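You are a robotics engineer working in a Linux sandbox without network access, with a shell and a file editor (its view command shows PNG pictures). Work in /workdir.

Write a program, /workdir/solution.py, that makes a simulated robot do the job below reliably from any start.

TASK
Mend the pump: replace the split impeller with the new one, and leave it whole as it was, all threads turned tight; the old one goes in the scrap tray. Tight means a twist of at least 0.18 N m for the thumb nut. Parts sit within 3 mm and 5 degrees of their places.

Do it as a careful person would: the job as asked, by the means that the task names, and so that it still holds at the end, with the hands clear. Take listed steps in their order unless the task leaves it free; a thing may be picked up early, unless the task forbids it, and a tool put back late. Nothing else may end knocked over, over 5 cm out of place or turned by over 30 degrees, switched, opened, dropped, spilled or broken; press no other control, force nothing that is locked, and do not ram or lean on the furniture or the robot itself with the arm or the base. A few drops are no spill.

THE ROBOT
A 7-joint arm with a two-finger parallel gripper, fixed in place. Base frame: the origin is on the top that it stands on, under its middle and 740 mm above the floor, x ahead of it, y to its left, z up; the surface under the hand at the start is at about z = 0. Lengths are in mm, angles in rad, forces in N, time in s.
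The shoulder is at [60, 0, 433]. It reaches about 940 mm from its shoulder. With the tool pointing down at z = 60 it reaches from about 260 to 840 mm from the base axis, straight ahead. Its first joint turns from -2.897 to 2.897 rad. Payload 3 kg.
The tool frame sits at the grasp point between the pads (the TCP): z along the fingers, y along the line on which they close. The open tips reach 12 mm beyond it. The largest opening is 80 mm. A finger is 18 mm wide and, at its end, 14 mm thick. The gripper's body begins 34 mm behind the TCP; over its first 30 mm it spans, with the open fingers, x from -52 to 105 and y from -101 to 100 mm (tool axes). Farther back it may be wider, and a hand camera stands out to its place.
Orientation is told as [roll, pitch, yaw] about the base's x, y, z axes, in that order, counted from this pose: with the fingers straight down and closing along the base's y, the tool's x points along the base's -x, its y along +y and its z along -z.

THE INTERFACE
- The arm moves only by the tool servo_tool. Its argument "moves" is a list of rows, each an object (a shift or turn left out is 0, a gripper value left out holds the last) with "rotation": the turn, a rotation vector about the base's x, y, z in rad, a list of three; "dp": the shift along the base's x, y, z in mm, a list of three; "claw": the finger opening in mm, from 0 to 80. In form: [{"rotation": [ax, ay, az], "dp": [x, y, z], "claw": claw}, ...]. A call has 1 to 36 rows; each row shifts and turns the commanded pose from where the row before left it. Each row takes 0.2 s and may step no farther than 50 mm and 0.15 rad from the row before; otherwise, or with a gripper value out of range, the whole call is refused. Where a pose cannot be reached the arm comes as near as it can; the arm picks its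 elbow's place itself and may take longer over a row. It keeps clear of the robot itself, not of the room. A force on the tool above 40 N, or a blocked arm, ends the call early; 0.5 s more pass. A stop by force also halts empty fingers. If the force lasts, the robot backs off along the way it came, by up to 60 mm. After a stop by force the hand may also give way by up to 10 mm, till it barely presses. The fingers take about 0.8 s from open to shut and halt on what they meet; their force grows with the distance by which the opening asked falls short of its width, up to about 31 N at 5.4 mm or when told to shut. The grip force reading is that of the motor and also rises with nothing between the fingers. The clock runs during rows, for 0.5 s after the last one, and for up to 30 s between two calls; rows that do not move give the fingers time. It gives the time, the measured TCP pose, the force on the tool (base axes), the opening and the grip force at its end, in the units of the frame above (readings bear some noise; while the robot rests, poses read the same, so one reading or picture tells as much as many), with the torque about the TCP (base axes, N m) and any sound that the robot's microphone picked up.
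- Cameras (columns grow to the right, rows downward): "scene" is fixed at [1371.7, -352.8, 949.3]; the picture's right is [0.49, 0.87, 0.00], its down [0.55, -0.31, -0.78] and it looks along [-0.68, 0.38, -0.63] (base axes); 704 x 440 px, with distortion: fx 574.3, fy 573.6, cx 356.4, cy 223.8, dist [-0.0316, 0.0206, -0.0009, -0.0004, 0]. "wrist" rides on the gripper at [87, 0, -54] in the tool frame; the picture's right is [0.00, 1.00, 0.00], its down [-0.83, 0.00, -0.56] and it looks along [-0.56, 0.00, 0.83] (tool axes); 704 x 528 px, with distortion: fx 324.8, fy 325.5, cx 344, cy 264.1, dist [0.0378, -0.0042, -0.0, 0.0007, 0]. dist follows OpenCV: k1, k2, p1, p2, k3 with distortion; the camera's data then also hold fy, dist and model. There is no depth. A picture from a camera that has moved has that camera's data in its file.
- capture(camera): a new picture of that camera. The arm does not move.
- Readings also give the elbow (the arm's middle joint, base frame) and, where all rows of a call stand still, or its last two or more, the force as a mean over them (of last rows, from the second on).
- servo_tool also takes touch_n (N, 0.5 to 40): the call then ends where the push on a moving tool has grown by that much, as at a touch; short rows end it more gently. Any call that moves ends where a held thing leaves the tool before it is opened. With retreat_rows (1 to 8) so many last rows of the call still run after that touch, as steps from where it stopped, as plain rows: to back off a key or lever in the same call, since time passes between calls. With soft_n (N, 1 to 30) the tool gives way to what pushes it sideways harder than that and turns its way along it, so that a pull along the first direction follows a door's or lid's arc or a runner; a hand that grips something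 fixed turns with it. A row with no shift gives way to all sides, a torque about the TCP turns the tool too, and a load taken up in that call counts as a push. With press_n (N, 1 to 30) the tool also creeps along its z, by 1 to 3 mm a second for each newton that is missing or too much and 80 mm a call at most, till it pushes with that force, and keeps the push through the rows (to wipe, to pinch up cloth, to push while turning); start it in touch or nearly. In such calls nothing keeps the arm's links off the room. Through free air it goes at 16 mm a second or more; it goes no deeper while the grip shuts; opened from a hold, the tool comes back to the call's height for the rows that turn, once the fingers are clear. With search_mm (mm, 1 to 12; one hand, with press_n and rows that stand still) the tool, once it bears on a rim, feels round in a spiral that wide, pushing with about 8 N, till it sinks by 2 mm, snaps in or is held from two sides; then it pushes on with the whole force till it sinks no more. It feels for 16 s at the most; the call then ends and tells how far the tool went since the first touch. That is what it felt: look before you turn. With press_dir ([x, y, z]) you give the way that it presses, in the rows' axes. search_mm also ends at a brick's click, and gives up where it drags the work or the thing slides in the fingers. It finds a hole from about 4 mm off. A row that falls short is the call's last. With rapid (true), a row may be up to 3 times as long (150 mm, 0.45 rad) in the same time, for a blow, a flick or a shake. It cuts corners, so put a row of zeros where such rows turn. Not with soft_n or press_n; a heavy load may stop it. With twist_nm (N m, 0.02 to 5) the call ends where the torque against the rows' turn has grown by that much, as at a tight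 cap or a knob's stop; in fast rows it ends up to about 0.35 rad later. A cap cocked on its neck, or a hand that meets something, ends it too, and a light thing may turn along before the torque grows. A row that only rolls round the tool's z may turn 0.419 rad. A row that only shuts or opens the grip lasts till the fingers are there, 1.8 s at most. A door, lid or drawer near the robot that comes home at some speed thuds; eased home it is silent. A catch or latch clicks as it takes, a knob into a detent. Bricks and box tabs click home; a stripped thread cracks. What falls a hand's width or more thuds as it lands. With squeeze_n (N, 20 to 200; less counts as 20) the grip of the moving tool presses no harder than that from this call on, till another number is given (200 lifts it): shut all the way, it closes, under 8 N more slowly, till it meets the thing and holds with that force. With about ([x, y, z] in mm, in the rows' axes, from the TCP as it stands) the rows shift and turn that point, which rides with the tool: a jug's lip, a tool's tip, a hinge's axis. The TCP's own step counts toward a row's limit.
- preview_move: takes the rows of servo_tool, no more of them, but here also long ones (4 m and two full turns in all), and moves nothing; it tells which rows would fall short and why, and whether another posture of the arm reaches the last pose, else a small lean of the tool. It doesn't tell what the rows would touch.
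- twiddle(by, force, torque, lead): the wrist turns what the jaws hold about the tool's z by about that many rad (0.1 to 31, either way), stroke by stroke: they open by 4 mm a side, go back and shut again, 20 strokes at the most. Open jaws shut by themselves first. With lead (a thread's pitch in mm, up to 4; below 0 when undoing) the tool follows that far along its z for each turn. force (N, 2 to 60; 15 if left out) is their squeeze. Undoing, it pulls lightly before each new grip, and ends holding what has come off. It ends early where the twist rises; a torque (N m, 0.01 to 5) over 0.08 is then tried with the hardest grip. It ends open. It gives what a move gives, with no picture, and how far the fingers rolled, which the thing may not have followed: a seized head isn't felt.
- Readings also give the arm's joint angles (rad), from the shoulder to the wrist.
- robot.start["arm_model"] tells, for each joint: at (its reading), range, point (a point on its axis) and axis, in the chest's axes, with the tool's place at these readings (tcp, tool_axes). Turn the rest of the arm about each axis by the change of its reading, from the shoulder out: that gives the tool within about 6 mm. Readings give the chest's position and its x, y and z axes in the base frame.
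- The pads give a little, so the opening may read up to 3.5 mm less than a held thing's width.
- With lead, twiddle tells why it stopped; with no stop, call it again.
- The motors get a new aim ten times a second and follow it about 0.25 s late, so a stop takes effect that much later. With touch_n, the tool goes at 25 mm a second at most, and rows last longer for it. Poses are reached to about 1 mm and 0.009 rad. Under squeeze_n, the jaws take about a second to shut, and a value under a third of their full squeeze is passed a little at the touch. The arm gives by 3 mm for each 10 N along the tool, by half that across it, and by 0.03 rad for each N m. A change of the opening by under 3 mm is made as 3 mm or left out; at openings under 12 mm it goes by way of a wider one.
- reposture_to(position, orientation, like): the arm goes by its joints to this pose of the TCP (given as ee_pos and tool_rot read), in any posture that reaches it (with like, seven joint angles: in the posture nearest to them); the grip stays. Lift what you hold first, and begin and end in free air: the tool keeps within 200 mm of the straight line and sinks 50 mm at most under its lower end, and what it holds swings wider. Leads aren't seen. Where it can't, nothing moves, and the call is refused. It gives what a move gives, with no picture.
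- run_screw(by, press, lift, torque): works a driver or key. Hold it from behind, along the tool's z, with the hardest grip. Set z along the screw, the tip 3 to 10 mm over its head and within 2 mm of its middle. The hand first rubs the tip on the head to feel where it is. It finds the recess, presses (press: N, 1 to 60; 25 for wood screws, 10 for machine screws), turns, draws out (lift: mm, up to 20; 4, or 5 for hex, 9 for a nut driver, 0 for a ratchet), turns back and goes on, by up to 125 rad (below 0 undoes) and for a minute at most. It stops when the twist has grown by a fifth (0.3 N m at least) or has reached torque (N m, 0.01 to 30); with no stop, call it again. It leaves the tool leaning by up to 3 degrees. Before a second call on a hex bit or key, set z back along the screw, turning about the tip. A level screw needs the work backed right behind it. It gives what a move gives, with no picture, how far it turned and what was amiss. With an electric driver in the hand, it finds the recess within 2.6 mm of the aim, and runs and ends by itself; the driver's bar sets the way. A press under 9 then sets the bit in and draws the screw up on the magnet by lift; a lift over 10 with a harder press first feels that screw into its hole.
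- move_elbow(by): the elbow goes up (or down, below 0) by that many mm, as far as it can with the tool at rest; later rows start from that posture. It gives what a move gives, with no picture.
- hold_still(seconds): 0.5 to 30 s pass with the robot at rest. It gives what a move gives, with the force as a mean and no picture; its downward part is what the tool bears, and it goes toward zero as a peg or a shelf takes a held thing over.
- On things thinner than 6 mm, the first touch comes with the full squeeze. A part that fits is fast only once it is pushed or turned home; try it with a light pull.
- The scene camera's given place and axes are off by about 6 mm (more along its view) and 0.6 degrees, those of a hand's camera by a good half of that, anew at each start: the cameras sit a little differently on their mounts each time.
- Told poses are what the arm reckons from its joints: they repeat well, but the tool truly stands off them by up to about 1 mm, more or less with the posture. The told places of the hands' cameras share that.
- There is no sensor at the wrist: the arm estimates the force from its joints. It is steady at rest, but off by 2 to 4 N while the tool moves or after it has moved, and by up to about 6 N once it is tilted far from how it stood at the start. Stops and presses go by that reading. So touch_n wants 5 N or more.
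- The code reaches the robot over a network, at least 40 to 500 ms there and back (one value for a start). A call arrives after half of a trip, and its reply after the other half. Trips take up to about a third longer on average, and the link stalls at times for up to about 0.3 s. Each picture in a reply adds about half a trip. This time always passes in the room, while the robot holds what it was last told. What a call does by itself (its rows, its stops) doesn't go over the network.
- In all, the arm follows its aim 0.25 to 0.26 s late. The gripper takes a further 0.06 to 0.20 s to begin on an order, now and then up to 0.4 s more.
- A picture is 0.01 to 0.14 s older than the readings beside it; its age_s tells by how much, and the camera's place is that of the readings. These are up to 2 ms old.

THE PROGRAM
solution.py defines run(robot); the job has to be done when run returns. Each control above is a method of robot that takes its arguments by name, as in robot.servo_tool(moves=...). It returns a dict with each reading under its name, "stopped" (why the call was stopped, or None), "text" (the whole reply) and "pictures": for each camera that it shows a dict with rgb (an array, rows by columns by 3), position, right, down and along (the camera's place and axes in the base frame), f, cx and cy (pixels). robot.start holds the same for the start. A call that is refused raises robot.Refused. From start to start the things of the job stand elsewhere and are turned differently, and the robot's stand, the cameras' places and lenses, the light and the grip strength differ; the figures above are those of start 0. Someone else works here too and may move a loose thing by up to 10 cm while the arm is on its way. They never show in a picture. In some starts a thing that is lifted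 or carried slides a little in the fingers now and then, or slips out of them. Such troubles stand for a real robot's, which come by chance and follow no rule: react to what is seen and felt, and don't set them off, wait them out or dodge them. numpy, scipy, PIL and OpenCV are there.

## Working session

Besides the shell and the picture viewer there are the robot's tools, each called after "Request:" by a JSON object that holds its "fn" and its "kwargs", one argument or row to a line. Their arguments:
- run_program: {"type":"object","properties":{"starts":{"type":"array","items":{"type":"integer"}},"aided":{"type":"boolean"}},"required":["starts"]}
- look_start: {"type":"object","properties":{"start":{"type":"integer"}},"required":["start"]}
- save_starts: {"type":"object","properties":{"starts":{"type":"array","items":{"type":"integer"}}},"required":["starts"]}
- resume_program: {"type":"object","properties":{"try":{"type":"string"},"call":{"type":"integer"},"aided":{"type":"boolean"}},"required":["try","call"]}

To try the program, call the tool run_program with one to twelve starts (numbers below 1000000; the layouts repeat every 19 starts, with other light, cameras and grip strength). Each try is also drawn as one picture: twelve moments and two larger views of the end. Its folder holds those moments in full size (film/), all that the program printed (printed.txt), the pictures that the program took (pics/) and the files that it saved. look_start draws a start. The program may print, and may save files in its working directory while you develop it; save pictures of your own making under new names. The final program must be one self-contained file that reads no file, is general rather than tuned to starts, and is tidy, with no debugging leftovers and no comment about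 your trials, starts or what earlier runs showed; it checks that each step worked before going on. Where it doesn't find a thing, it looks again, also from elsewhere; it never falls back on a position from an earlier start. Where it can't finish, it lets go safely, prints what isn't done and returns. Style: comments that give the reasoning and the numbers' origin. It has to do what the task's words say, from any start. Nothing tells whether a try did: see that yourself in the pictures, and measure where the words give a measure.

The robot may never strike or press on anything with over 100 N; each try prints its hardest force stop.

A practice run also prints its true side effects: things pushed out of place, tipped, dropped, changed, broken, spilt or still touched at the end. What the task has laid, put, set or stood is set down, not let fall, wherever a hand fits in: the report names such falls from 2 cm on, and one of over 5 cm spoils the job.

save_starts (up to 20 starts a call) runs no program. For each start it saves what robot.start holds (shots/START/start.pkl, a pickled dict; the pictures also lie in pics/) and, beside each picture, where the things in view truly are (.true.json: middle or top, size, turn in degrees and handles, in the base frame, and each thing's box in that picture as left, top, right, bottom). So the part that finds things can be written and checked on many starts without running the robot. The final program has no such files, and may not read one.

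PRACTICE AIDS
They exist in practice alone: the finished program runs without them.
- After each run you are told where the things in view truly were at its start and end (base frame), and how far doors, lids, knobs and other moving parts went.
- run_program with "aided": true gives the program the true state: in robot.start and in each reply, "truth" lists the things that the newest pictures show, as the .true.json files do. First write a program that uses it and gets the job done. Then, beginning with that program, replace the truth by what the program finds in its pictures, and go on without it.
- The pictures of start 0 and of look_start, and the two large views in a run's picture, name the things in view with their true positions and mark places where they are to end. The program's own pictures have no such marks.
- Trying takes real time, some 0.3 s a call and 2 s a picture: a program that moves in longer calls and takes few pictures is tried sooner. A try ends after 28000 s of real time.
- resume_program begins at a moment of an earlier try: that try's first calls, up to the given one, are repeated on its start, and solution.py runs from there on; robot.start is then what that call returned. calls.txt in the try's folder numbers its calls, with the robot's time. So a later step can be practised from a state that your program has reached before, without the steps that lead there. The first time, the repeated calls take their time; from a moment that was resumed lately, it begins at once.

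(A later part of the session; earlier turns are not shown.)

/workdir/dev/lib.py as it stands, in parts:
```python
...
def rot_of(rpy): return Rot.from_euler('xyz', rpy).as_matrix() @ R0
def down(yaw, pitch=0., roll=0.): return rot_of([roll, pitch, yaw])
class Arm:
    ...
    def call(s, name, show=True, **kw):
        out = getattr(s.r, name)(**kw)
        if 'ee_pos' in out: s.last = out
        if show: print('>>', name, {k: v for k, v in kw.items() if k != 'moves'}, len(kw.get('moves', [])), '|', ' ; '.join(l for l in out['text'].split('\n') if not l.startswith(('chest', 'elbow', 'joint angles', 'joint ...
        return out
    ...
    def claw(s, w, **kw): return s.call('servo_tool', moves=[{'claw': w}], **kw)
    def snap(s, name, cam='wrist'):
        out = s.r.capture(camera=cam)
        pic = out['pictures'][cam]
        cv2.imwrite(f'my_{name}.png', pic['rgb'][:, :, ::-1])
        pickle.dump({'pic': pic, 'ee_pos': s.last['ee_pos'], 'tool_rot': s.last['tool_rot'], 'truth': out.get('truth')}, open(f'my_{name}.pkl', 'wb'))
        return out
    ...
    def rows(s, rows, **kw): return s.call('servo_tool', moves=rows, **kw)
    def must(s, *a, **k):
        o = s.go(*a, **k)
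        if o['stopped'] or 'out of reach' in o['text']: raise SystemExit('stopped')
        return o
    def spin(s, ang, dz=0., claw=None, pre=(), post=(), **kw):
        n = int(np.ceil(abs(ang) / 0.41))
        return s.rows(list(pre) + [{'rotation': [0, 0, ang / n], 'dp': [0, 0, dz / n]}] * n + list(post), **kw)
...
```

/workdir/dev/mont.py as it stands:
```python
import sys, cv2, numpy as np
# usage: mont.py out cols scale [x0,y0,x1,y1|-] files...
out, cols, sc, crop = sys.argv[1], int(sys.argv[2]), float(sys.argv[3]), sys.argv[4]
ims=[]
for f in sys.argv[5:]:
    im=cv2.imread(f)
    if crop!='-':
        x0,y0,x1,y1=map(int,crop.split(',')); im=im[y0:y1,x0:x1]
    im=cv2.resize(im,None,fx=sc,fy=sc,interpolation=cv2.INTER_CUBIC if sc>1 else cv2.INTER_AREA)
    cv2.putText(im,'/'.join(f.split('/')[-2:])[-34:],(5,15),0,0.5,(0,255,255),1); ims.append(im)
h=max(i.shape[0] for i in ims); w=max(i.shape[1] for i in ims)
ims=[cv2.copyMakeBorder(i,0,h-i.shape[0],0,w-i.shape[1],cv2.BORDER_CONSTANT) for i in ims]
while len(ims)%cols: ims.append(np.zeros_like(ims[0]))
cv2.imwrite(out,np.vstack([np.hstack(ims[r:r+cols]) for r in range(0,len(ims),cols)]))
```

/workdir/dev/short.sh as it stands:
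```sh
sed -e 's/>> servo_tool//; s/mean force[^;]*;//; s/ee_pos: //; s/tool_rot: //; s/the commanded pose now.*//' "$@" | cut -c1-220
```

```bash
cd /workdir; R=runs/009_start0; sh dev/short.sh $R/printed.txt | grep -v '532.0' | sed -n '11,100p' | grep -e touch -e ' T ' -e '{} 8'; tail -n 1 $R/calls.txt
```

```text
   T pump chamber [556.0, 145.0, 133.0] yaw 0.0 tilt 0 [120.0, 146.0]
 {'touch_n': 12} 18 | time: 388.6 ; [550.4, 145.3, 92.2] ; [-0.001, 0.004, 0.785] ; F: [-1.3, -0.2, -0.5] ; moment: [0.09, 0.05, 0.19] ; w: 49.9 ; gf: 30.6 ; stopped in row 18: the force on the tool changed by as much as
   T pump chamber [557.0, 145.0, 83.0] yaw 0.0 tilt 0 [70.0, 96.0]
   T pump chamber [557.0, 145.0, 83.0] yaw 0.0 tilt 0 [70.0, 96.0]
   T inlet cover [550.0, 145.0, 134.0] yaw 0.0 tilt 0 [123.0, 145.0]
 {'touch_n': 12} 11 | time: 402.9 ; [550.3, 145.1, 115.4] ; [0.002, 0.002, 0.787] ; F: [-1.5, -2.2, 8.6] ; moment: [0.5, 0.19, 0.15] ; w: 24.7 ; gf: 30.8
   T inlet cover [550.0, 145.0, 106.0] yaw 0.0 tilt 0 [96.0, 117.0]
   T inlet cover [550.0, 145.0, 107.0] yaw 0.0 tilt 0 [96.0, 117.0]
   T thumb nut [522.0, 116.0, 137.0] yaw 118.0 tilt 0 [121.0, 153.0]
 {'touch_n': 10} 10 | time: 417.8 ; [522.0, 116.5, 141.1] ; [0.002, 0.0, 2.299] ; F: [-1.5, -1.1, 1.1] ; moment: [0.28, 0.11, 0.17] ; w: 25.0 ; gf: 31.3 ; stopped in row 6: the force on the tool changed by as much as was
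   T thumb nut [522.0, 116.0, 128.0] yaw 118.0 tilt 0 [112.0, 144.0]
 {} 8 | time: 420.1 ; [521.7, 116.6, 140.4] ; [-0.003, -0.002, -0.689] ; F: [-0.5, 0.8, -1.7] ; moment: [0.15, -0.06, 0.17] ; w: 25.0 ; gf: 31.2
   T thumb nut [522.0, 117.0, 127.0] yaw -53.0 tilt 0 [111.0, 144.0]
 {} 8 | time: 426.8 ; [521.0, 117.1, 140.0] ; [0.003, 0.002, -0.701] ; F: [-1.9, 0.6, 0.5] ; moment: [0.21, -0.03, -0.07] ; w: 24.7 ; gf: 31.1
   T thumb nut [522.0, 117.0, 123.0] yaw 135.0 tilt 0 [107.0, 140.0]
 {} 8 | time: 433.5 ; [521.5, 116.3, 139.3] ; [0.0, -0.004, -0.705] ; F: [-0.3, 1.1, 0.8] ; moment: [0.03, 0.13, -0.1] ; w: 24.7 ; gf: 31.1
   T thumb nut [522.0, 117.0, 123.0] yaw -37.0 tilt 0 [107.0, 139.0]
 {} 8 | time: 440.1 ; [521.8, 116.3, 138.4] ; [0.0, 0.002, -0.705] ; F: [-1.5, 1.1, -0.8] ; moment: [0.15, 0.12, -0.1] ; w: 24.7 ; gf: 30.8
   T thumb nut [522.0, 117.0, 123.0] yaw 151.0 tilt 0 [107.0, 139.0]
 {} 8 | time: 446.8 ; [521.2, 116.8, 137.5] ; [0.004, 0.002, -0.711] ; F: [-2.4, -0.3, -0.8] ; moment: [0.31, -0.05, -0.13] ; w: 24.7 ; gf: 31.0
   T thumb nut [522.0, 117.0, 122.0] yaw -22.0 tilt 0 [106.0, 138.0]
 {} 8 | time: 453.5 ; [521.4, 116.4, 136.9] ; [0.003, -0.002, -0.705] ; F: [-1.3, -0.4, -0.8] ; moment: [0.12, -0.11, -0.03] ; w: 24.7 ; gf: 31.0
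   T thumb nut [522.0, 117.0, 122.0] yaw 166.0 tilt 0 [106.0, 138.0]
 {} 8 | time: 459.9 ; [521.5, 116.4, 135.8] ; [0.002, 0.0, -0.707] ; F: [-4.4, 1.9, 0.9] ; moment: [0.08, -0.01, -0.02] ; w: 24.7 ; gf: 31.1
   T thumb nut [522.0, 117.0, 121.0] yaw -6.0 tilt 0 [105.0, 137.0]
 {} 8 | time: 466.4 ; [521.1, 116.9, 135.8] ; [0.002, 0.002, -0.702] ; F: [-4.2, -0.4, 2.4] ; moment: [0.36, 0.04, -0.02] ; w: 25.0 ; gf: 30.8
   T thumb nut [522.0, 117.0, 121.0] yaw -178.0 tilt 0 [105.0, 137.0]
 {} 8 | time: 473.5 ; [521.5, 116.5, 134.4] ; [0.002, -0.003, -0.703] ; F: [0.6, 0.2, -1.0] ; moment: [0.26, 0.14, 0.05] ; w: 24.7 ; gf: 31.1
   T thumb nut [522.0, 117.0, 120.0] yaw 10.0 tilt 0 [104.0, 136.0]
 {} 8 | time: 480.1 ; [521.6, 116.5, 133.7] ; [-0.002, -0.002, -0.705] ; F: [-2.2, -1.2, 1.5] ; moment: [0.25, -0.02, -0.06] ; w: 25.0 ; gf: 31.1
   T thumb nut [522.0, 117.0, 120.0] yaw -162.0 tilt 0 [104.0, 136.0]
 {} 8 | time: 486.7 ; [521.4, 116.6, 133.0] ; [0.003, -0.002, -0.709] ; F: [-2.5, 1.0, 2.5] ; moment: [0.02, -0.03, 0.03] ; w: 25.0 ; gf: 31.0
   T thumb nut [522.0, 117.0, 119.0] yaw 26.0 tilt 0 [103.0, 135.0]
393 490.0 s servo_tool
```

```bash
cd /workdir; cat dev/lib.py > solution.py; cat >> solution.py <<'EOF'
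def run(robot):
    a = Arm(robot)
    def rep(o, tag):
        T = [t for t in robot.capture(camera='wrist')['truth'] if 'nut' in t['name'] and t['centre'][2]>100]
        print(tag, 'yaw %.3f'%o['tool_rot'][2], 'Mz', o['moment'][2], 'F', o['contact_force'], 'z', o['ee_pos'][2], 'w', o['grip_width'], [(t['yaw'], t['foot_top_z'][0]) for t in T], o.get('heard'), o['stopped'])
    for k in range(4):
        a.claw(0, show=False)
        n=0
        for i in range(15):
            o = a.rows([{'rotation':[0,0,-0.1], 'dp':[0,0,-0.016]}]*2+[{}]*2, show=False); n+=1
            if k or i%4==0 or abs(o['moment'][2])>0.2: rep(o, (k,i))
            if abs(o['moment'][2])>1.2: return
        a.claw(36, show=False)
        a.spin(3.0, show=False)
EOF
```

```text
(no output)
```

Request:
{"fn": "resume_program", "kwargs": {
  "try": "009_start0",
  "call": 393,
  "aided": true
}}

```text
start 0: the program ran to its end; ended at 600 s after 122 calls; force stops 0; side effects: none; picture: runs/010_start0/film.png
truly, at the start (base frame, mm): new impeller middle [421.0, 57.0, 11.0], turned 112.0 degrees; pump chamber middle [557.0, 145.0, 83.0], turned 0.0 degrees; inlet cover middle [550.0, 145.0, 106.0], turned 0.0 degrees; thumb nut middle [578.0, 173.0, 118.0], turned 0.0 degrees; thumb nut middle [522.0, 117.0, 118.0], turned 0.0 degrees; scrap tray top [694.0, 194.0, 4.0], turned 112.0 degrees; green cotton reel middle [370.0, -185.0, 28.0], turned -3.0 degrees; purple cotton reel middle [730.0, -105.0, 28.0], turned -1.0 degrees
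truly, at the end (base frame, mm): pump chamber middle [557.0, 145.0, 83.0], turned 0.0 degrees; inlet cover middle [551.0, 145.0, 106.0], turned 0.0 degrees; thumb nut middle [532.0, -60.0, 16.0], turned 118.0 degrees; thumb nut middle [522.0, 117.0, 118.0], turned 65.0 degrees; split impeller middle [700.0, 197.0, 15.0], turned -45.0 degrees; scrap tray top [694.0, 194.0, 4.0], turned 112.0 degrees; scrap tray middle [694.0, 194.0, 15.0], turned 112.0 degrees; purple cotton reel middle [730.0, -105.0, 28.0], turned -1.0 degrees; green cotton reel middle [370.0, -185.0, 28.0], turned -3.0 degrees; pump leaflet middle [636.0, 464.0, 133.0], turned -2.0 degrees
yaw 1.903 Mz 0.05 F [-7.4, -4.3, 3.0] z 138.2 w 24.7 [(72.0, 102.0)] None None
(2, 2) yaw 1.709 Mz 0.19 F [-4.5, -5.8, -0.7] z 138.3 w 24.7 [(71.0, 102.0)] None None
(2, 3) yaw 1.499 Mz -0.02 F [-2.6, -3.9, -1.7] z 138.4 w 24.7 [(71.0, 102.0)] None None
(2, 4) yaw 1.307 Mz 0.27 F [-3.2, 1.6, -3.2] z 138.2 w 24.5 [(70.0, 102.0)] None None
(2, 5) yaw 1.098 Mz 0.11 F [-3.6, 1.1, -2.7] z 138.2 w 24.7 [(70.0, 102.0)] None None
(2, 6) yaw 0.907 Mz 0.18 F [-6.7, 0.3, 2.3] z 138.2 w 24.5 [(69.0, 102.0)] None None
(2, 7) yaw 0.696 Mz -0.05 F [1.2, 2.6, 0.4] z 138.5 w 24.7 [(69.0, 102.0)] None None
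(2, 8) yaw 0.503 Mz 0.32 F [-2.9, -0.9, 4.7] z 138.5 w 24.5 [(69.0, 102.0)] None None
(2, 9) yaw 0.300 Mz -0.16 F [-0.4, 1.2, 0.8] z 138.5 w 24.7 [(69.0, 102.0)] None None
(2, 10) yaw 0.105 Mz 0.41 F [0.4, -1.6, 1.5] z 138.4 w 24.5 [(68.0, 102.0)] None None
(2, 11) yaw -0.103 Mz 0.03 F [-0.6, -1.1, 0.0] z 138.4 w 24.7 [(68.0, 102.0)] None None
(2, 12) yaw -0.298 Mz 0.29 F [-0.7, -0.5, 2.6] z 138.5 w 24.5 [(68.0, 102.0)] None None
(2, 13) yaw -0.501 Mz 0.05 F [-0.7, -1.3, 0.7] z 138.5 w 24.7 [(68.0, 102.0)] None None
(2, 14) yaw -0.696 Mz 0.27 F [-4.3, -4.4, 8.8] z 138.4 w 24.5 [(68.0, 102.0)] None None
(3, 0) yaw 2.105 Mz 0.18 F [-1.2, -3.1, 0.1] z 138.6 w 24.7 [(67.0, 102.0)] None None
(3, 1) yaw 1.902 Mz 0.08 F [-5.8, -5.8, 7.7] z 138.5 w 24.7 [(67.0, 102.0)] None None
(3, 2) yaw 1.710 Mz 0.33 F [-5.3, -2.9, 1.3] z 138.4 w 24.7 [(67.0, 102.0)] None None
(3, 3) yaw 1.503 Mz 0.1 F [-5.1, -2.9, 4.5] z 138.4 w 24.7 [(67.0, 102.0)] None None
(3, 4) yaw 1.307 Mz 0.2 F [-3.5, 0.9, 0.1] z 138.5 w 24.7 [(67.0, 102.0)] None None
(3, 5) yaw 1.105 Mz 0.13 F [-3.2, -1.2, 0.1] z 138.4 w 24.7 [(66.0, 102.0)] None None
(3, 6) yaw 0.906 Mz 0.28 F [-4.3, -0.1, -1.6] z 138.4 w 24.7 [(66.0, 102.0)] None None
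(3, 7) yaw 0.700 Mz -0.04 F [-3.3, 0.2, 1.5] z 138.4 w 24.7 [(66.0, 102.0)] None None
(3, 8) yaw 0.502 Mz 0.1 F [2.3, 3.4, -2.7] z 138.7 w 24.7 [(66.0, 102.0)] None None
(3, 9) yaw 0.302 Mz 0.02 F [-2.6, -0.4, 0.0] z 138.9 w 24.7 [(66.0, 102.0)] None None
(3, 10) yaw 0.103 Mz 0.23 F [-0.2, -2.2, -0.7] z 139.1 w 24.7 [(66.0, 102.0)] None None
(3, 11) yaw -0.101 Mz 0.12 F [-2.5, -2.7, 2.6] z 139.1 w 24.7 [(66.0, 102.0)] None None
(3, 12) yaw -0.298 Mz 0.51 F [-1.0, 0.0, 0.3] z 139.1 w 24.7 [(65.0, 102.0)] None None
(3, 13) yaw -0.503 Mz 0.04 F [-0.4, 0.3, -1.1] z 139.1 w 24.7 [(65.0, 102.0)] None None
(3, 14) yaw -0.693 Mz 0.11 F [2.1, 1.7, -0.5] z 139.0 w 24.7 [(65.0, 102.0)] None None
```

```bash
cd /workdir; head -n 32 runs/010_start0/printed.txt
```

```text
(0, 0) yaw 2.094 Mz -0.07 F [-3.5, -4.0, 0.3] z 138.6 w 24.7 [(15.0, 103.0)] None None
(0, 4) yaw 1.297 Mz 0.22 F [-2.5, -1.9, 0.9] z 138.6 w 24.7 [(-30.0, 103.0)] None None
(0, 8) yaw 0.498 Mz 0.03 F [-7.0, -0.6, 0.6] z 138.6 w 24.7 [(-76.0, 102.0)] None None
(0, 10) yaw 0.096 Mz 0.27 F [-4.1, -2.2, 0.0] z 138.5 w 24.7 [(-99.0, 102.0)] None None
(0, 12) yaw -0.304 Mz -0.01 F [-5.8, -2.2, 0.2] z 138.5 w 24.7 [(-122.0, 102.0)] None None
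(1, 0) yaw 2.098 Mz 0.09 F [-2.5, -5.0, 2.1] z 138.6 w 24.7 [(-156.0, 102.0)] None None
(1, 1) yaw 1.897 Mz -0.02 F [-5.8, -3.4, 1.6] z 138.6 w 24.7 [(-167.0, 102.0)] None None
(1, 2) yaw 1.698 Mz 0.16 F [-4.3, -3.0, 1.0] z 138.6 w 24.7 [(-179.0, 102.0)] None None
(1, 3) yaw 1.497 Mz 0.01 F [-4.3, -3.0, 0.9] z 138.6 w 24.7 [(170.0, 102.0)] None None
(1, 4) yaw 1.296 Mz 0.03 F [-1.9, -3.1, 1.3] z 138.6 w 24.7 [(158.0, 102.0)] None None
(1, 5) yaw 1.096 Mz -0.06 F [-6.2, -1.0, 0.5] z 138.6 w 24.7 [(146.0, 102.0)] None None
(1, 6) yaw 0.897 Mz -0.07 F [-5.1, -1.6, 1.3] z 138.5 w 24.7 [(135.0, 102.0)] None None
(1, 7) yaw 0.700 Mz 0.03 F [-5.0, -3.9, 1.2] z 138.5 w 24.7 [(124.0, 102.0)] None None
(1, 8) yaw 0.498 Mz 0.12 F [-5.5, -3.6, 2.6] z 138.5 w 24.7 [(112.0, 102.0)] None None
(1, 9) yaw 0.302 Mz 0.15 F [-7.4, -2.9, 0.7] z 138.5 w 24.7 [(101.0, 102.0)] None None
(1, 10) yaw 0.105 Mz 0.19 F [-5.0, -3.3, 3.1] z 138.5 w 24.7 [(90.0, 102.0)] None None
(1, 11) yaw -0.093 Mz 0.35 F [-2.9, -0.2, 0.6] z 138.5 w 24.7 [(81.0, 102.0)] None None
(1, 12) yaw -0.300 Mz -0.01 F [-0.2, 0.8, -0.5] z 138.7 w 24.7 [(80.0, 102.0)] None None
(1, 13) yaw -0.496 Mz 0.3 F [1.3, 0.4, 0.4] z 138.7 w 24.7 [(77.0, 102.0)] None None
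(1, 14) yaw -0.698 Mz 0.36 F [-2.2, -4.3, 5.9] z 138.6 w 24.7 [(74.0, 102.0)] None None
(2, 0) yaw 2.109 Mz 0.17 F [-5.6, -4.8, 7.7] z 138.3 w 24.7 [(72.0, 102.0)] None None
(2, 1) yaw 1.903 Mz 0.05 F [-7.4, -4.3, 3.0] z 138.2 w 24.7 [(72.0, 102.0)] None None
(2, 2) yaw 1.709 Mz 0.19 F [-4.5, -5.8, -0.7] z 138.3 w 24.7 [(71.0, 102.0)] None None
(2, 3) yaw 1.499 Mz -0.02 F [-2.6, -3.9, -1.7] z 138.4 w 24.7 [(71.0, 102.0)] None None
(2, 4) yaw 1.307 Mz 0.27 F [-3.2, 1.6, -3.2] z 138.2 w 24.5 [(70.0, 102.0)] None None
(2, 5) yaw 1.098 Mz 0.11 F [-3.6, 1.1, -2.7] z 138.2 w 24.7 [(70.0, 102.0)] None None
(2, 6) yaw 0.907 Mz 0.18 F [-6.7, 0.3, 2.3] z 138.2 w 24.5 [(69.0, 102.0)] None None
(2, 7) yaw 0.696 Mz -0.05 F [1.2, 2.6, 0.4] z 138.5 w 24.7 [(69.0, 102.0)] None None
(2, 8) yaw 0.503 Mz 0.32 F [-2.9, -0.9, 4.7] z 138.5 w 24.5 [(69.0, 102.0)] None None
(2, 9) yaw 0.300 Mz -0.16 F [-0.4, 1.2, 0.8] z 138.5 w 24.7 [(69.0, 102.0)] None None
(2, 10) yaw 0.105 Mz 0.41 F [0.4, -1.6, 1.5] z 138.4 w 24.5 [(68.0, 102.0)] None None
(2, 11) yaw -0.103 Mz 0.03 F [-0.6, -1.1, 0.0] z 138.4 w 24.7 [(68.0, 102.0)] None None
```

```bash
cd /workdir; sed -n '1,12p;40,44p' runs/010_start0/calls.txt | tr '\n' ';'; tail -n 8 runs/009_start0/calls.txt | tr '\n' ';'; cat dev/lib.py > solution.py; cat >> solution.py <<'EOF'
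def run(robot):
    a = Arm(robot)
    print(robot.start['text'])
    def rep(o, tag):
        T = [t for t in robot.capture(camera='wrist')['truth'] if 'nut' in t['name'] and t['centre'][2]>100]
        print(tag, [(t['yaw'], t['foot_top_z'][0]) for t in T])
    a.claw(0)
    a.rows([{}]*2)
    a.claw(36)
    a.must([521.7,116.7,131], still=2)
    for tq in [0.2, 0.25, 0.3, 0.4, 0.6]:
        o = a.call('twiddle', by=9, torque=tq, lead=1.0, force=30); rep(o, tq)
EOF
```

```text
1 1.8 s servo_tool;2 2.6 s servo_tool;3 3.4 s servo_tool;4 4.1 s servo_tool;5 4.9 s servo_tool;6 5.7 s servo_tool;7 6.5 s servo_tool;8 7.3 s servo_tool;9 8.1 s servo_tool;10 8.8 s servo_tool;11 9.6 s servo_tool;12 10.4 s servo_tool;40 42.6 s servo_tool;41 44.8 s servo_tool;42 45.8 s servo_tool;43 48.0 s servo_tool;44 49.0 s servo_tool;386 480.2 s capture;387 481.2 s servo_tool;388 483.5 s servo_tool;389 484.5 s servo_tool;390 486.7 s servo_tool;391 486.8 s capture;392 487.8 s servo_tool;393 490.0 s servo_tool;
```

Request:
{"fn": "resume_program", "kwargs": {
  "try": "009_start0",
  "call": 393,
  "aided": true
}}

```text
start 0: the program ran to its end; ended at 598 s after 14 calls; force stops 0; side effects: none; picture: runs/011_start0/film.png
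truly, at the start (base frame, mm): new impeller middle [421.0, 57.0, 11.0], turned 112.0 degrees; pump chamber middle [557.0, 145.0, 83.0], turned 0.0 degrees; inlet cover middle [550.0, 145.0, 106.0], turned 0.0 degrees; thumb nut middle [578.0, 173.0, 118.0], turned 0.0 degrees; thumb nut middle [522.0, 117.0, 118.0], turned 0.0 degrees; scrap tray top [694.0, 194.0, 4.0], turned 112.0 degrees; green cotton reel middle [370.0, -185.0, 28.0], turned -3.0 degrees; purple cotton reel middle [730.0, -105.0, 28.0], turned -1.0 degrees
truly, at the end (base frame, mm): pump chamber middle [557.0, 145.0, 83.0], turned 0.0 degrees; inlet cover middle [551.0, 145.0, 106.0], turned 0.0 degrees; thumb nut middle [532.0, -60.0, 16.0], turned 118.0 degrees; thumb nut middle [522.0, 117.0, 118.0], turned 59.0 degrees; split impeller middle [700.0, 197.0, 15.0], turned -45.0 degrees; scrap tray top [694.0, 194.0, 4.0], turned 112.0 degrees; scrap tray middle [694.0, 194.0, 15.0], turned 112.0 degrees; purple cotton reel middle [730.0, -105.0, 28.0], turned -1.0 degrees; green cotton reel middle [370.0, -185.0, 28.0], turned -3.0 degrees; pump leaflet middle [636.0, 464.0, 133.0], turned -2.0 degrees
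, 0.12] ; w: 24.7 ; gf: 31.3
>> servo_tool {} 2 | time: 492.2 ; ee_pos: [522.1, 116.3, 138.7] ; tool_rot: [0.0, -0.002, 2.297] ; F: [-1.5, -2.0, -0.8] ; mean force: [-1.36, -2.07, -0.68] ; moment: [0.28, 0.05, 0.13] ; w: 24.7 ; gf: 30.6
>> servo_tool {} 1 | time: 493.2 ; ee_pos: [522.5, 117.0, 138.7] ; tool_rot: [0.0, -0.002, 2.297] ; F: [-0.6, -1.4, 0.0] ; mean force: [-0.99, -1.63, -0.2] ; moment: [0.24, -0.03, 0.01] ; w: 35.8 ; gf: 0.0
>> servo_tool {} 3 | time: 494.4 ; ee_pos: [520.9, 116.8, 131.0] ; tool_rot: [0.0, -0.002, 2.297] ; F: [0.2, -1.9, -0.2] ; mean force: [0.19, -1.8, -0.54] ; moment: [0.41, -0.14, 0.22] ; w: 35.8 ; gf: 0.1
>> twiddle {'by': 9, 'torque': 0.2, 'lead': 1.0, 'force': 30} 0 | time: 520.3 ; ee_pos: [521.6, 116.3, 130.5] ; tool_rot: [0.0, 0.0, 1.407] ; F: [-1.6, -0.5, 0.2] ; mean force: [-1.64, -0.39, 0.11] ; moment: [0.29, -0.19, -0.13] ; w: 38.9 ; gf: 0.0 ; fingers rolled: 5.044 ; strokes: 4 ; stopped: the twist at the wrist rose to the torque asked for
0.2 [(97.0, 102.0)]
>> twiddle {'by': 9, 'torque': 0.25, 'lead': 1.0, 'force': 30} 0 | time: 532.4 ; ee_pos: [521.5, 116.1, 130.4] ; tool_rot: [0.0, 0.001, 1.286] ; F: [-2.2, 1.0, -1.1] ; mean force: [-2.16, 1.08, -1.18] ; moment: [-0.12, -0.23, 0.11] ; w: 38.9 ; gf: 0.0 ; fingers rolled: 0.035 ; strokes: 2 ; stopped: the twist at the wrist rose to the torque asked for
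0.25 [(87.0, 102.0)]
>> twiddle {'by': 9, 'torque': 0.3, 'lead': 1.0, 'force': 30} 0 | time: 544.2 ; ee_pos: [521.5, 116.2, 130.3] ; tool_rot: [0.0, 0.002, 1.283] ; F: [-0.6, -0.8, 0.6] ; mean force: [-0.66, -0.71, 0.33] ; moment: [0.11, 0.04, 0.04] ; w: 38.9 ; gf: 0.0 ; fingers rolled: 0.017 ; strokes: 2 ; stopped: the twist at the wrist rose to the torque asked for
0.3 [(86.0, 102.0)]
>> twiddle {'by': 9, 'torque': 0.4, 'lead': 1.0, 'force': 30} 0 | time: 556.3 ; ee_pos: [521.6, 116.4, 130.3] ; tool_rot: [0.0, 0.0, 1.173] ; F: [-0.7, -1.0, -0.6] ; mean force: [-0.78, -0.9, -0.79] ; moment: [0.35, -0.13, -0.05] ; w: 38.9 ; gf: 0.1 ; fingers rolled: 0.017 ; strokes: 2 ; stopped: the twist at the wrist rose to the torque asked for
0.4 [(79.0, 102.0)]
>> twiddle {'by': 9, 'torque': 0.6, 'lead': 1.0, 'force': 30} 0 | time: 598.0 ; ee_pos: [521.8, 116.3, 134.6] ; tool_rot: [-0.002, 0.004, 0.637] ; F: [0.1, 0.0, -0.9] ; mean force: [-0.42, 0.07, -0.94] ; moment: [0.13, 0.07, 0.06] ; w: 38.9 ; gf: 0.0 ; fingers rolled: 6.632 ; strokes: 5 ; stopped: the twist at the wrist rose to the torque asked for
0.6 [(59.0, 102.0)]
```

```bash
cd /workdir; head -n 14 runs/011_start0/printed.txt; python3 - <<'EOF'
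import json,glob
for f in sorted(glob.glob('runs/009_start0/pics/*wrist.json'))[-5:]: print(f, json.load(open(f))['position'])
for f in sorted(glob.glob('runs/010_start0/pics/*wrist.json'))[:3]: print(f, json.load(open(f))['position'])
EOF
```

```text
time: 490.3
ee_pos: [522.2, 116.4, 138.7]
tool_rot: [-0.002, -0.002, 2.297]
contact_force: [-0.6, -1.5, -1.3]
moment: [0.35, -0.06, -0.06]
grip_width: 35.8
grasp_force: 0.1
joint angles: [-0.602, 0.578, 0.723, 2.381, -0.906, 0.475, -1.414]
elbow: [276.1, -82.0, 663.9]
joints allow a turn about the tool's z of: [4.887, -2.443]
chest position: [-0.0, -0.1, 433.0]
chest axes: [[1.0, 0.0, 0.0], [0.0, 1.0, 0.0], [0.0, 0.0, 1.0]]
>> servo_tool {} 1 | time: 491.3 ; ee_pos: [522.1, 116.3, 138.7] ; tool_rot: [0.0, -0.002, 2.297] ; F: [-1.6, -2.2, -0.6] ; mean force: [-0.99, -1.41, -0.68] ; moment: [0.28, 0.09, 0.12] ; w: 24.7 ; gf: 31.3
>> servo_tool {} 2 | time: 492.2 ; ee_pos: [522.1, 116.3, 138.7] ; tool_rot: [0.0, -0.002, 2.297] ; F: [-1.5, -2.0, -0.8] ; mean force: [-1.36, -2.07, -0.68] ; moment: [0.28, 0.05, 0.13] ; w: 24.7 ; gf: 30.6
runs/009_start0/pics/420_wrist.json [455.1, 172.5, 188.9]
runs/009_start0/pics/425_wrist.json [454.7, 172.3, 189.1]
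runs/009_start0/pics/430_wrist.json [454.8, 172.5, 187.3]
runs/009_start0/pics/435_wrist.json [455.2, 172.7, 186.8]
runs/009_start0/pics/441_wrist.json [455.2, 172.9, 186.2]
runs/010_start0/pics/448_wrist.json [564.8, 40.9, 191.8]
runs/010_start0/pics/453_wrist.json [497.6, 32.6, 192.1]
runs/010_start0/pics/458_wrist.json [444.8, 75.0, 191.9]
```

```bash
cd /workdir; cat dev/lib.py > solution.py; cat >> solution.py <<'EOF'
def run(robot):
    a = Arm(robot)
    print(robot.start['text'].split('\n')[:4])
    a.claw(36)
    for i in range(4): a.spin(0.75)
    a.claw(0)
    for i in range(2): a.spin(-0.75)
    a.claw(36)
    a.spin(1.5)
EOF
```

```text
(no output)
```

Request:
{"fn": "resume_program", "kwargs": {
  "try": "009_start0",
  "call": 391,
  "aided": true
}}

```text
start 0: the program ran to its end; ended at 498 s after 10 calls; force stops 0; side effects: none; picture: runs/012_start0/film.png
truly, at the start (base frame, mm): new impeller middle [421.0, 57.0, 11.0], turned 112.0 degrees; pump chamber middle [557.0, 145.0, 83.0], turned 0.0 degrees; inlet cover middle [550.0, 145.0, 106.0], turned 0.0 degrees; thumb nut middle [578.0, 173.0, 118.0], turned 0.0 degrees; thumb nut middle [522.0, 117.0, 118.0], turned 0.0 degrees; scrap tray top [694.0, 194.0, 4.0], turned 112.0 degrees; green cotton reel middle [370.0, -185.0, 28.0], turned -3.0 degrees; purple cotton reel middle [730.0, -105.0, 28.0], turned -1.0 degrees
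truly, at the end (base frame, mm): pump chamber middle [557.0, 145.0, 83.0], turned 0.0 degrees; inlet cover middle [550.0, 145.0, 107.0], turned 0.0 degrees; thumb nut middle [532.0, -60.0, 16.0], turned 118.0 degrees; thumb nut middle [522.0, 117.0, 119.0], turned -60.0 degrees; split impeller middle [700.0, 197.0, 15.0], turned -45.0 degrees; scrap tray top [694.0, 194.0, 4.0], turned 112.0 degrees; scrap tray middle [694.0, 194.0, 15.0], turned 112.0 degrees; purple cotton reel middle [730.0, -105.0, 28.0], turned -1.0 degrees; green cotton reel middle [370.0, -185.0, 28.0], turned -3.0 degrees; pump leaflet middle [636.0, 464.0, 133.0], turned -2.0 degrees
['taken']
>> servo_tool {} 1 | time: 487.8 ; ee_pos: [521.2, 116.4, 132.0] ; tool_rot: [0.004, -0.002, -0.7] ; F: [-0.9, -0.1, 0.0] ; mean force: [-1.26, 0.12, 0.39] ; moment: [0.3, -0.03, -0.05] ; w: 36.0 ; gf: 0.0
>> servo_tool {} 2 | time: 488.8 ; ee_pos: [522.2, 116.3, 132.5] ; tool_rot: [-0.002, -0.001, 0.058] ; F: [-0.7, -0.4, -0.3] ; moment: [0.22, 0.14, -0.14] ; w: 36.0 ; gf: 0.1
>> servo_tool {} 2 | time: 489.8 ; ee_pos: [521.8, 117.2, 132.5] ; tool_rot: [-0.004, 0.0, 0.803] ; F: [-1.0, 0.5, -1.2] ; moment: [0.29, -0.13, 0.06] ; w: 36.0 ; gf: 0.1
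>> servo_tool {} 2 | time: 490.8 ; ee_pos: [522.3, 116.3, 132.3] ; tool_rot: [0.003, 0.004, 1.555] ; F: [-1.3, -2.1, 0.3] ; moment: [0.44, -0.09, 0.04] ; w: 36.0 ; gf: 0.0
>> servo_tool {} 2 | time: 491.7 ; ee_pos: [522.2, 116.5, 132.3] ; tool_rot: [0.004, 0.005, 2.302] ; F: [-0.5, -1.2, 0.2] ; moment: [0.29, 0.16, 0.02] ; w: 36.0 ; gf: 0.1
>> servo_tool {} 1 | time: 492.7 ; ee_pos: [521.8, 116.2, 132.1] ; tool_rot: [0.005, 0.003, 2.297] ; F: [-2.2, -2.8, 0.0] ; mean force: [-1.7, -2.11, 0.07] ; moment: [0.2, 0.2, 0.07] ; w: 25.0 ; gf: 30.9
>> servo_tool {} 2 | time: 493.7 ; ee_pos: [521.5, 115.8, 132.1] ; tool_rot: [0.004, 0.003, 1.546] ; F: [-3.8, -5.1, 1.1] ; moment: [0.24, -0.14, 0.05] ; w: 25.0 ; gf: 31.3
>> servo_tool {} 2 | time: 494.7 ; ee_pos: [521.2, 115.9, 132.0] ; tool_rot: [0.002, 0.0, 0.785] ; F: [-1.7, -3.4, 2.0] ; moment: [0.15, -0.08, 0.09] ; w: 25.0 ; gf: 31.1
>> servo_tool {} 1 | time: 496.1 ; ee_pos: [521.2, 115.9, 132.0] ; tool_rot: [0.001, 0.0, 0.782] ; F: [0.5, 0.4, 1.0] ; mean force: [0.45, -0.05, 1.11] ; moment: [0.11, 0.01, 0.16] ; w: 36.0 ; gf: 0.1
>> servo_tool {} 4 | time: 497.6 ; ee_pos: [522.6, 116.4, 132.6] ; tool_rot: [0.005, -0.002, 2.3] ; F: [0.1, -1.8, 0.5] ; moment: [0.34, 0.07, 0.0] ; w: 36.0 ; gf: 0.0
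```

```bash
cd /workdir; cat dev/lib.py > solution.py; cat >> solution.py <<'EOF'
def run(robot):
    a = Arm(robot)
    a.must([560,-150,330])
    a.must([640,-180,120])
    for i,y in enumerate([-0.67, 0.9, 2.47]):
        a.must([640,-180,120], down(y), still=2); a.snap(f'h{i}', 'scene')
    a.must([640,-180,120], down(0.9))
    for w in [80, 60, 40, 25, 13, 0]:
        a.claw(w); a.snap(f'w{w}')
    a.claw(80)
    a.must([500,-100,330], down(0))
    a.must([420,0,400], down(0)); a.must([420,0,400], down(1.57)); a.must([420,0,400], down(3.0), still=2); a.snap('base')
EOF
```

```text
(no output)
```

Request:
{"fn": "run_program", "kwargs": {
  "starts": [15],
  "aided": true
}}

```text
start 15: the program ran to its end; ended at 35 s after 27 calls; force stops 0; side effects: none; picture: runs/013_start15/film.png
truly, at the start (base frame, mm): new impeller middle [493.0, 155.0, 11.0], turned 120.0 degrees; pump chamber middle [357.0, 145.0, 83.0], turned 0.0 degrees; inlet cover middle [350.0, 145.0, 106.0], turned 0.0 degrees; thumb nut middle [378.0, 173.0, 118.0], turned 0.0 degrees; thumb nut middle [322.0, 117.0, 118.0], turned 0.0 degrees; scrap tray top [489.0, 12.0, 4.0], turned 147.0 degrees; purple cotton reel middle [530.0, -105.0, 28.0], turned -1.0 degrees; scrap tray middle [489.0, 12.0, 15.0], turned 147.0 degrees
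truly, at the end (base frame, mm): new impeller middle [493.0, 155.0, 11.0], turned 120.0 degrees; pump chamber middle [357.0, 145.0, 83.0], turned 0.0 degrees; inlet cover middle [350.0, 145.0, 106.0], turned 0.0 degrees; thumb nut middle [378.0, 173.0, 118.0], turned 0.0 degrees; thumb nut middle [322.0, 117.0, 118.0], turned 0.0 degrees; scrap tray top [489.0, 12.0, 4.0], turned 147.0 degrees; scrap tray middle [489.0, 12.0, 15.0], turned 147.0 degrees; purple cotton reel middle [530.0, -105.0, 28.0], turned -1.0 degrees
0.2, 119.8] ; tool_rot: [0.0, 0.0, 2.468] ; F: [0.0, -0.5, -0.6] ; mean force: [-0.21, -0.47, -0.71] ; moment: [-0.03, -0.04, 0.11] ; w: 80.1 ; gf: 0.1
>> servo_tool {} 12 | time: 16.5 ; ee_pos: [639.7, -180.5, 119.5] ; tool_rot: [0.002, 0.003, 0.897] ; F: [0.2, -0.5, -1.7] ; moment: [0.01, -0.03, 0.16] ; w: 80.1 ; gf: 0.0
>> servo_tool {} 1 | time: 17.2 ; ee_pos: [639.6, -180.6, 119.5] ; tool_rot: [0.002, 0.002, 0.899] ; F: [0.3, -0.5, -1.4] ; mean force: [0.24, -0.46, -1.46] ; moment: [-0.05, 0.0, 0.07] ; w: 80.1 ; gf: 0.1
>> servo_tool {} 1 | time: 18.5 ; ee_pos: [639.5, -180.6, 119.4] ; tool_rot: [0.002, 0.002, 0.899] ; F: [0.3, -0.4, -1.4] ; mean force: [0.26, -0.4, -1.46] ; moment: [-0.06, -0.01, 0.06] ; w: 59.9 ; gf: 0.1
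>> servo_tool {} 1 | time: 19.7 ; ee_pos: [639.6, -180.6, 119.4] ; tool_rot: [0.002, 0.002, 0.899] ; F: [0.3, -0.4, -1.5] ; mean force: [0.28, -0.38, -1.45] ; moment: [-0.05, -0.01, 0.08] ; w: 40.0 ; gf: 0.0
>> servo_tool {} 1 | time: 21.2 ; ee_pos: [639.6, -180.6, 119.3] ; tool_rot: [0.002, 0.002, 0.899] ; F: [0.2, -0.3, -1.4] ; mean force: [0.23, -0.37, -1.41] ; moment: [-0.08, -0.01, 0.1] ; w: 24.9 ; gf: 0.0
>> servo_tool {} 1 | time: 22.2 ; ee_pos: [639.6, -180.5, 119.3] ; tool_rot: [0.002, 0.002, 0.899] ; F: [0.2, -0.3, -1.4] ; mean force: [0.24, -0.36, -1.41] ; moment: [-0.08, -0.01, 0.08] ; w: 12.9 ; gf: 0.0
>> servo_tool {} 1 | time: 23.3 ; ee_pos: [639.5, -180.5, 119.6] ; tool_rot: [0.002, 0.002, 0.899] ; F: [-0.6, -0.9, -1.3] ; mean force: [-0.39, -0.75, -1.34] ; moment: [-0.05, -0.12, -0.02] ; w: 0.0 ; gf: 33.5
>> servo_tool {} 1 | time: 24.9 ; ee_pos: [639.5, -180.5, 119.5] ; tool_rot: [0.002, 0.002, 0.899] ; F: [-0.6, -0.9, -1.2] ; mean force: [-0.62, -0.91, -1.22] ; moment: [-0.06, -0.1, -0.03] ; w: 80.1 ; gf: 0.0
>> servo_tool {} 7 | time: 27.1 ; ee_pos: [500.1, -99.6, 330.9] ; tool_rot: [0.0, -0.002, -0.002] ; F: [0.7, -0.1, 0.5] ; moment: [-0.17, -0.02, 0.0] ; w: 80.1 ; gf: 0.2
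>> servo_tool {} 4 | time: 28.4 ; ee_pos: [419.7, -0.5, 399.9] ; tool_rot: [-0.003, -0.003, -0.002] ; F: [0.8, -1.5, -1.5] ; moment: [0.15, 0.02, 0.06] ; w: 80.1 ; gf: 0.0
>> servo_tool {} 12 | time: 31.4 ; ee_pos: [420.2, -0.0, 399.8] ; tool_rot: [-0.002, 0.005, 1.578] ; F: [0.9, -1.2, -0.4] ; moment: [0.08, 0.26, 0.15] ; w: 80.1 ; gf: 0.1
>> servo_tool {} 13 | time: 34.5 ; ee_pos: [420.2, -0.5, 399.8] ; tool_rot: [0.004, 0.002, 2.998] ; F: [0.1, 0.3, -1.3] ; mean force: [-0.25, -0.1, -1.1] ; moment: [-0.06, -0.04, 0.07] ; w: 80.1 ; gf: 0.0
```

```bash
cd /workdir; cat > dev/ov.py <<'EOF'
import pickle, numpy as np, cv2, sys
sys.path.insert(0,'dev'); from lib import rot_of
def proj(pic,P):
    Rm=np.array([pic['right'],pic['down'],pic['along']]); q=(np.asarray(P,float)-pic['position'])@Rm.T
    x,y=q[...,0]/q[...,2],q[...,1]/q[...,2]; k1,k2,p1,p2,k3=pic['dist']; r=x*x+y*y; g=1+k1*r+k2*r*r+k3*r**3
    return np.stack([pic['f']*(x*g+2*p1*x*y+p2*(r+2*x*x))+pic['cx'], pic['fy']*(y*g+p1*(r+2*y*y)+2*p2*x*y)+pic['cy']],-1)
def box(im,pic,lo,hi,R,p,S,col):
    C=np.array([[x,y,z] for x in (lo[0],hi[0]) for y in (lo[1],hi[1]) for z in (lo[2],hi[2])])@R.T+p
    u=((proj(pic,C)+.5)*S-.5).astype(int)
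    for i in range(8):
        for b in (1,2,4):
            if not i&b: cv2.line(im,tuple(u[i]),tuple(u[i|b]),col,1,cv2.LINE_AA)
if __name__=='__main__':
  ims=[]
  for i in range(3):
    d=pickle.load(open(f'runs/013_start15/my_h{i}.pkl','rb')); pic=d['pic']; S=2
    im=cv2.resize(pic['rgb'][:,:,::-1],None,fx=S,fy=S,interpolation=cv2.INTER_CUBIC)
    R=rot_of(d['tool_rot']); p=np.array(d['ee_pos'])
    box(im,pic,[-32,-102,-104],[32,102,-36],R,p,S,(0,0,255))
    box(im,pic,[60,-22,-85],[106,22,-34],R,p,S,(0,255,0))
    box(im,pic,[-53,-22,-85],[-30,22,-40],R,p,S,(255,0,0))
    box(im,pic,[-9,40,-10],[9,54,12],R,p,S,(255,0,255))
    ims.append(im[:,250:950])
  cv2.imwrite('dev/m.png',np.hstack(ims))
EOF
python3 dev/ov.py; R=runs/013_start15; python3 dev/mont.py dev/m2.png 3 0.9 - $R/my_w80.png $R/my_w40.png $R/my_base.png
```

```text
(no output)
```

View /workdir/dev/m.png

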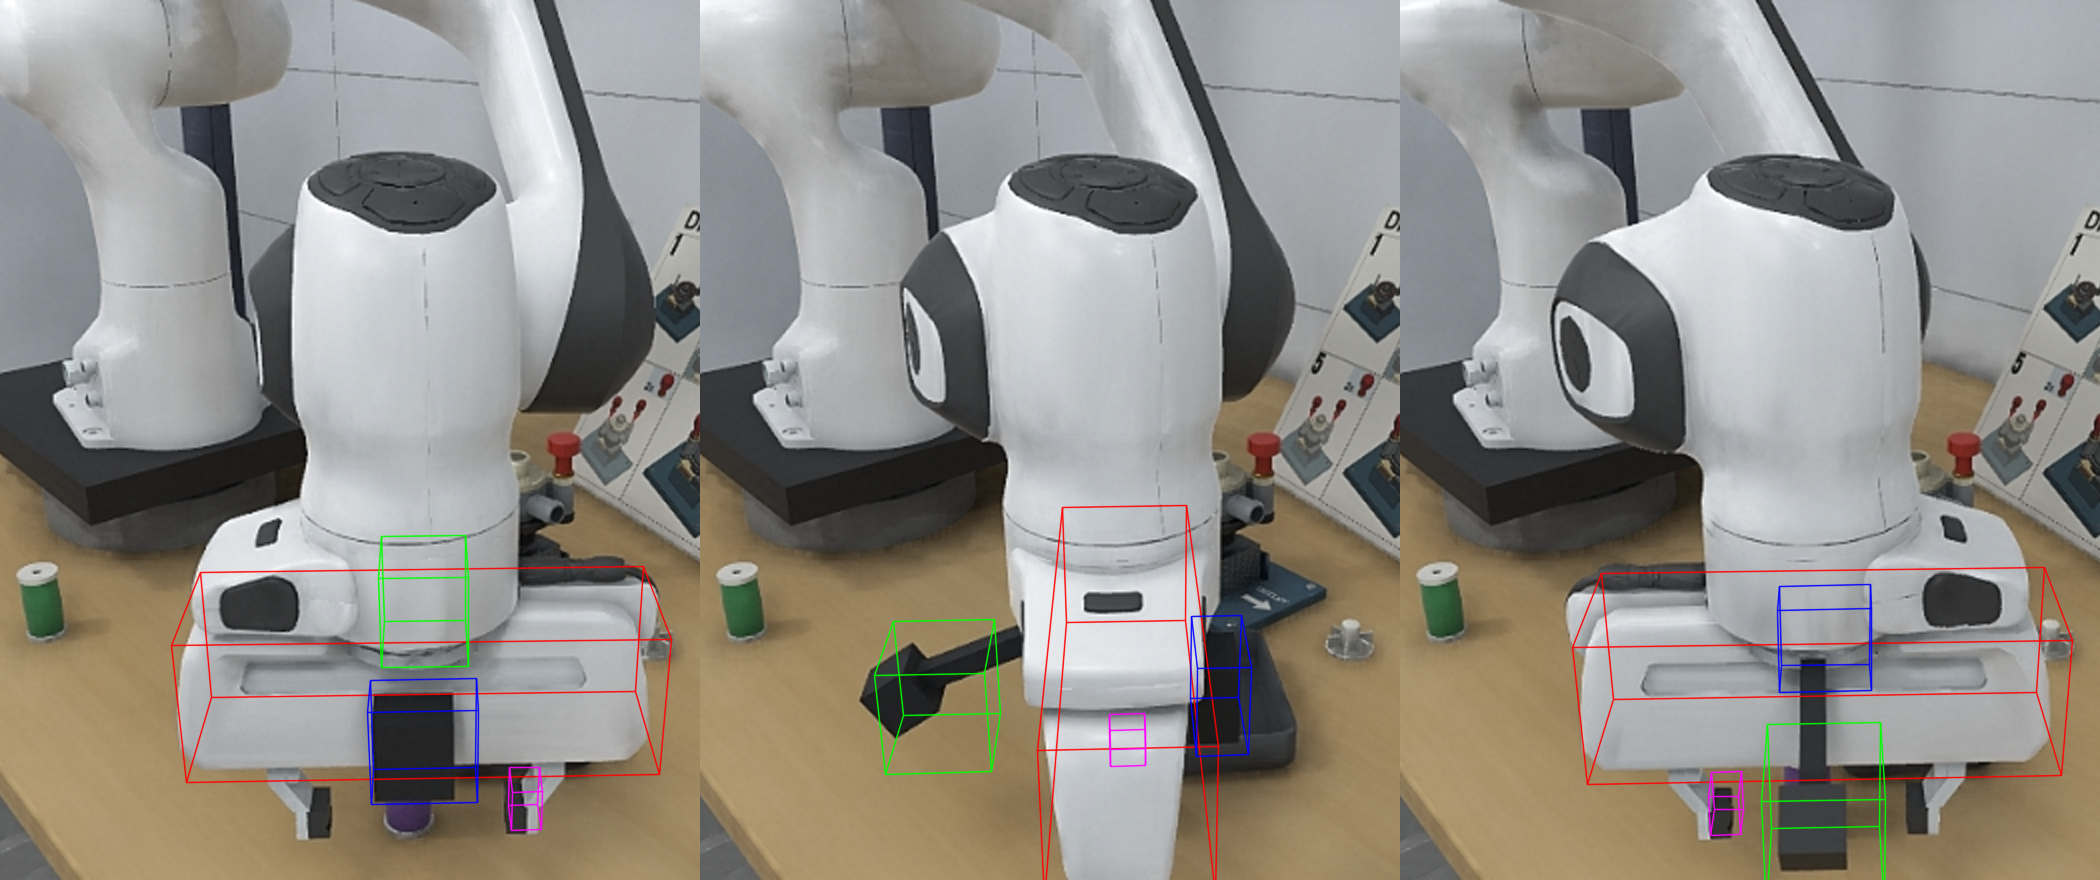

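View /workdir/dev/m2.png

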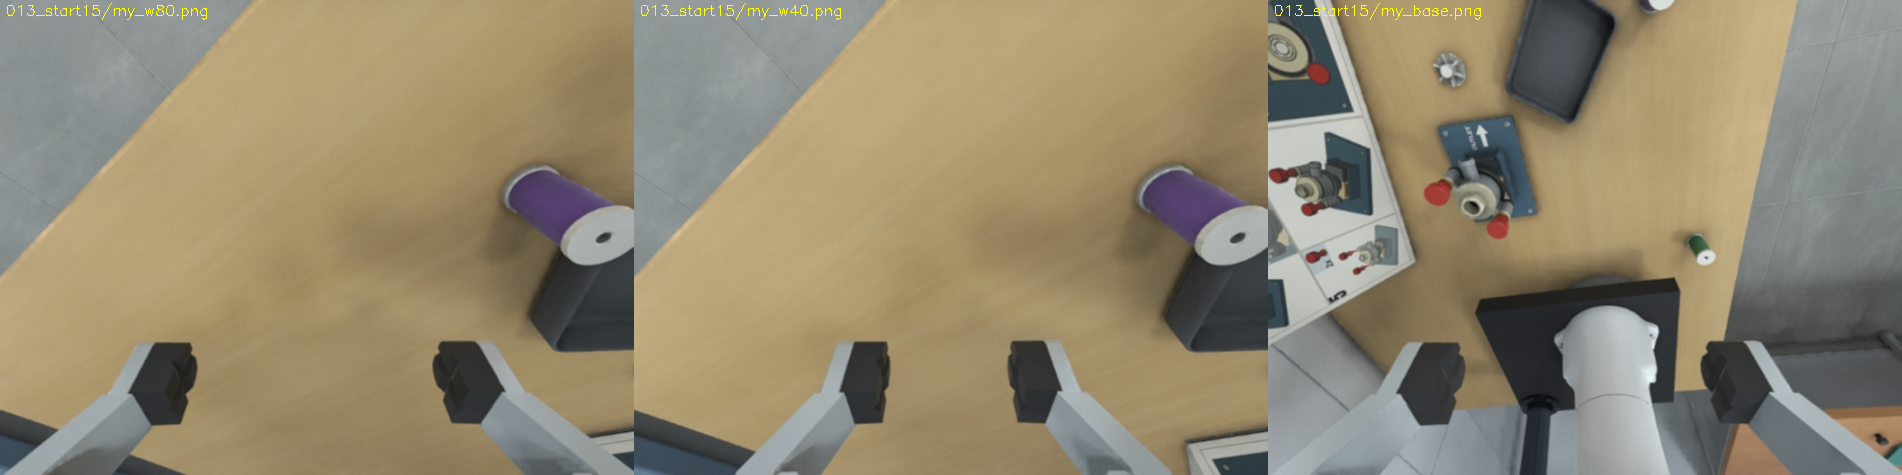

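```bash
cd /workdir; cat > dev/meas.py <<'EOF'
import pickle, numpy as np, cv2, sys
sys.path.insert(0,'dev'); from ov import proj
def back(pic,uv,z):
    K=np.array([[pic['f'],0,pic['cx']],[0,pic['fy'],pic['cy']],[0,0,1]])
    n=cv2.undistortPoints(np.array(uv,float).reshape(-1,1,2),K,np.array(pic['dist'])).reshape(-1,2)
    d=np.c_[n,np.ones(len(n))]@np.array([pic['right'],pic['down'],pic['along']])
    return pic['position']+d*((z-pic['position'][2])/d[:,2])[:,None]
def ortho(pic,c,half,z,res):
    g=np.arange(-half,half+1e-6,res); X,Y=np.meshgrid(c[0]+g,c[1]-g)
    uv=proj(pic,np.dstack([X,Y,np.full_like(X,z)])).astype(np.float32)
    im=cv2.remap(pic['rgb'][:,:,::-1],uv[...,0],uv[...,1],cv2.INTER_CUBIC); im=np.ascontiguousarray(im)
    st=10 if half<=100 else 50
    for t in np.arange(-(half//st)*st,half+1,st):
        i=int((t+half)/res); cv2.line(im,(i,0),(i,8),(0,255,255),1); cv2.putText(im,str(int(t)),(i-10,20),0,.35,(0,255,255))
        cv2.line(im,(0,i),(8,i),(0,255,255),1); cv2.putText(im,str(int(-t)),(10,i+4),0,.35,(0,255,255))
    cv2.putText(im,f'z={z}',(40,45),0,.6,(0,0,255))
    return im
L=lambda f: pickle.load(open('runs/'+f+'.pkl','rb'))['pic']
if __name__=='__main__':
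    c=(550,145)
    ims=[ortho(L('008_start0/my_s1'),c,90,8,.28),ortho(L('002_start0/my_p2'),c,90,8,.28),ortho(L('008_start0/my_s1'),c,45,70,.14),
         ortho(L('005_start0/my_p4'),c,45,102,.14),ortho(L('006_start0/my_k1'),c,54,96,.168),ortho(L('007_start0/my_k1'),c,27,85,.084)]
    ims=[i[:640,:640] for i in ims]
    cv2.imwrite('dev/m.png',np.vstack([np.hstack(ims[:3]),np.hstack(ims[3:])]))
EOF
python3 dev/meas.py
```

```text
(no output)
```

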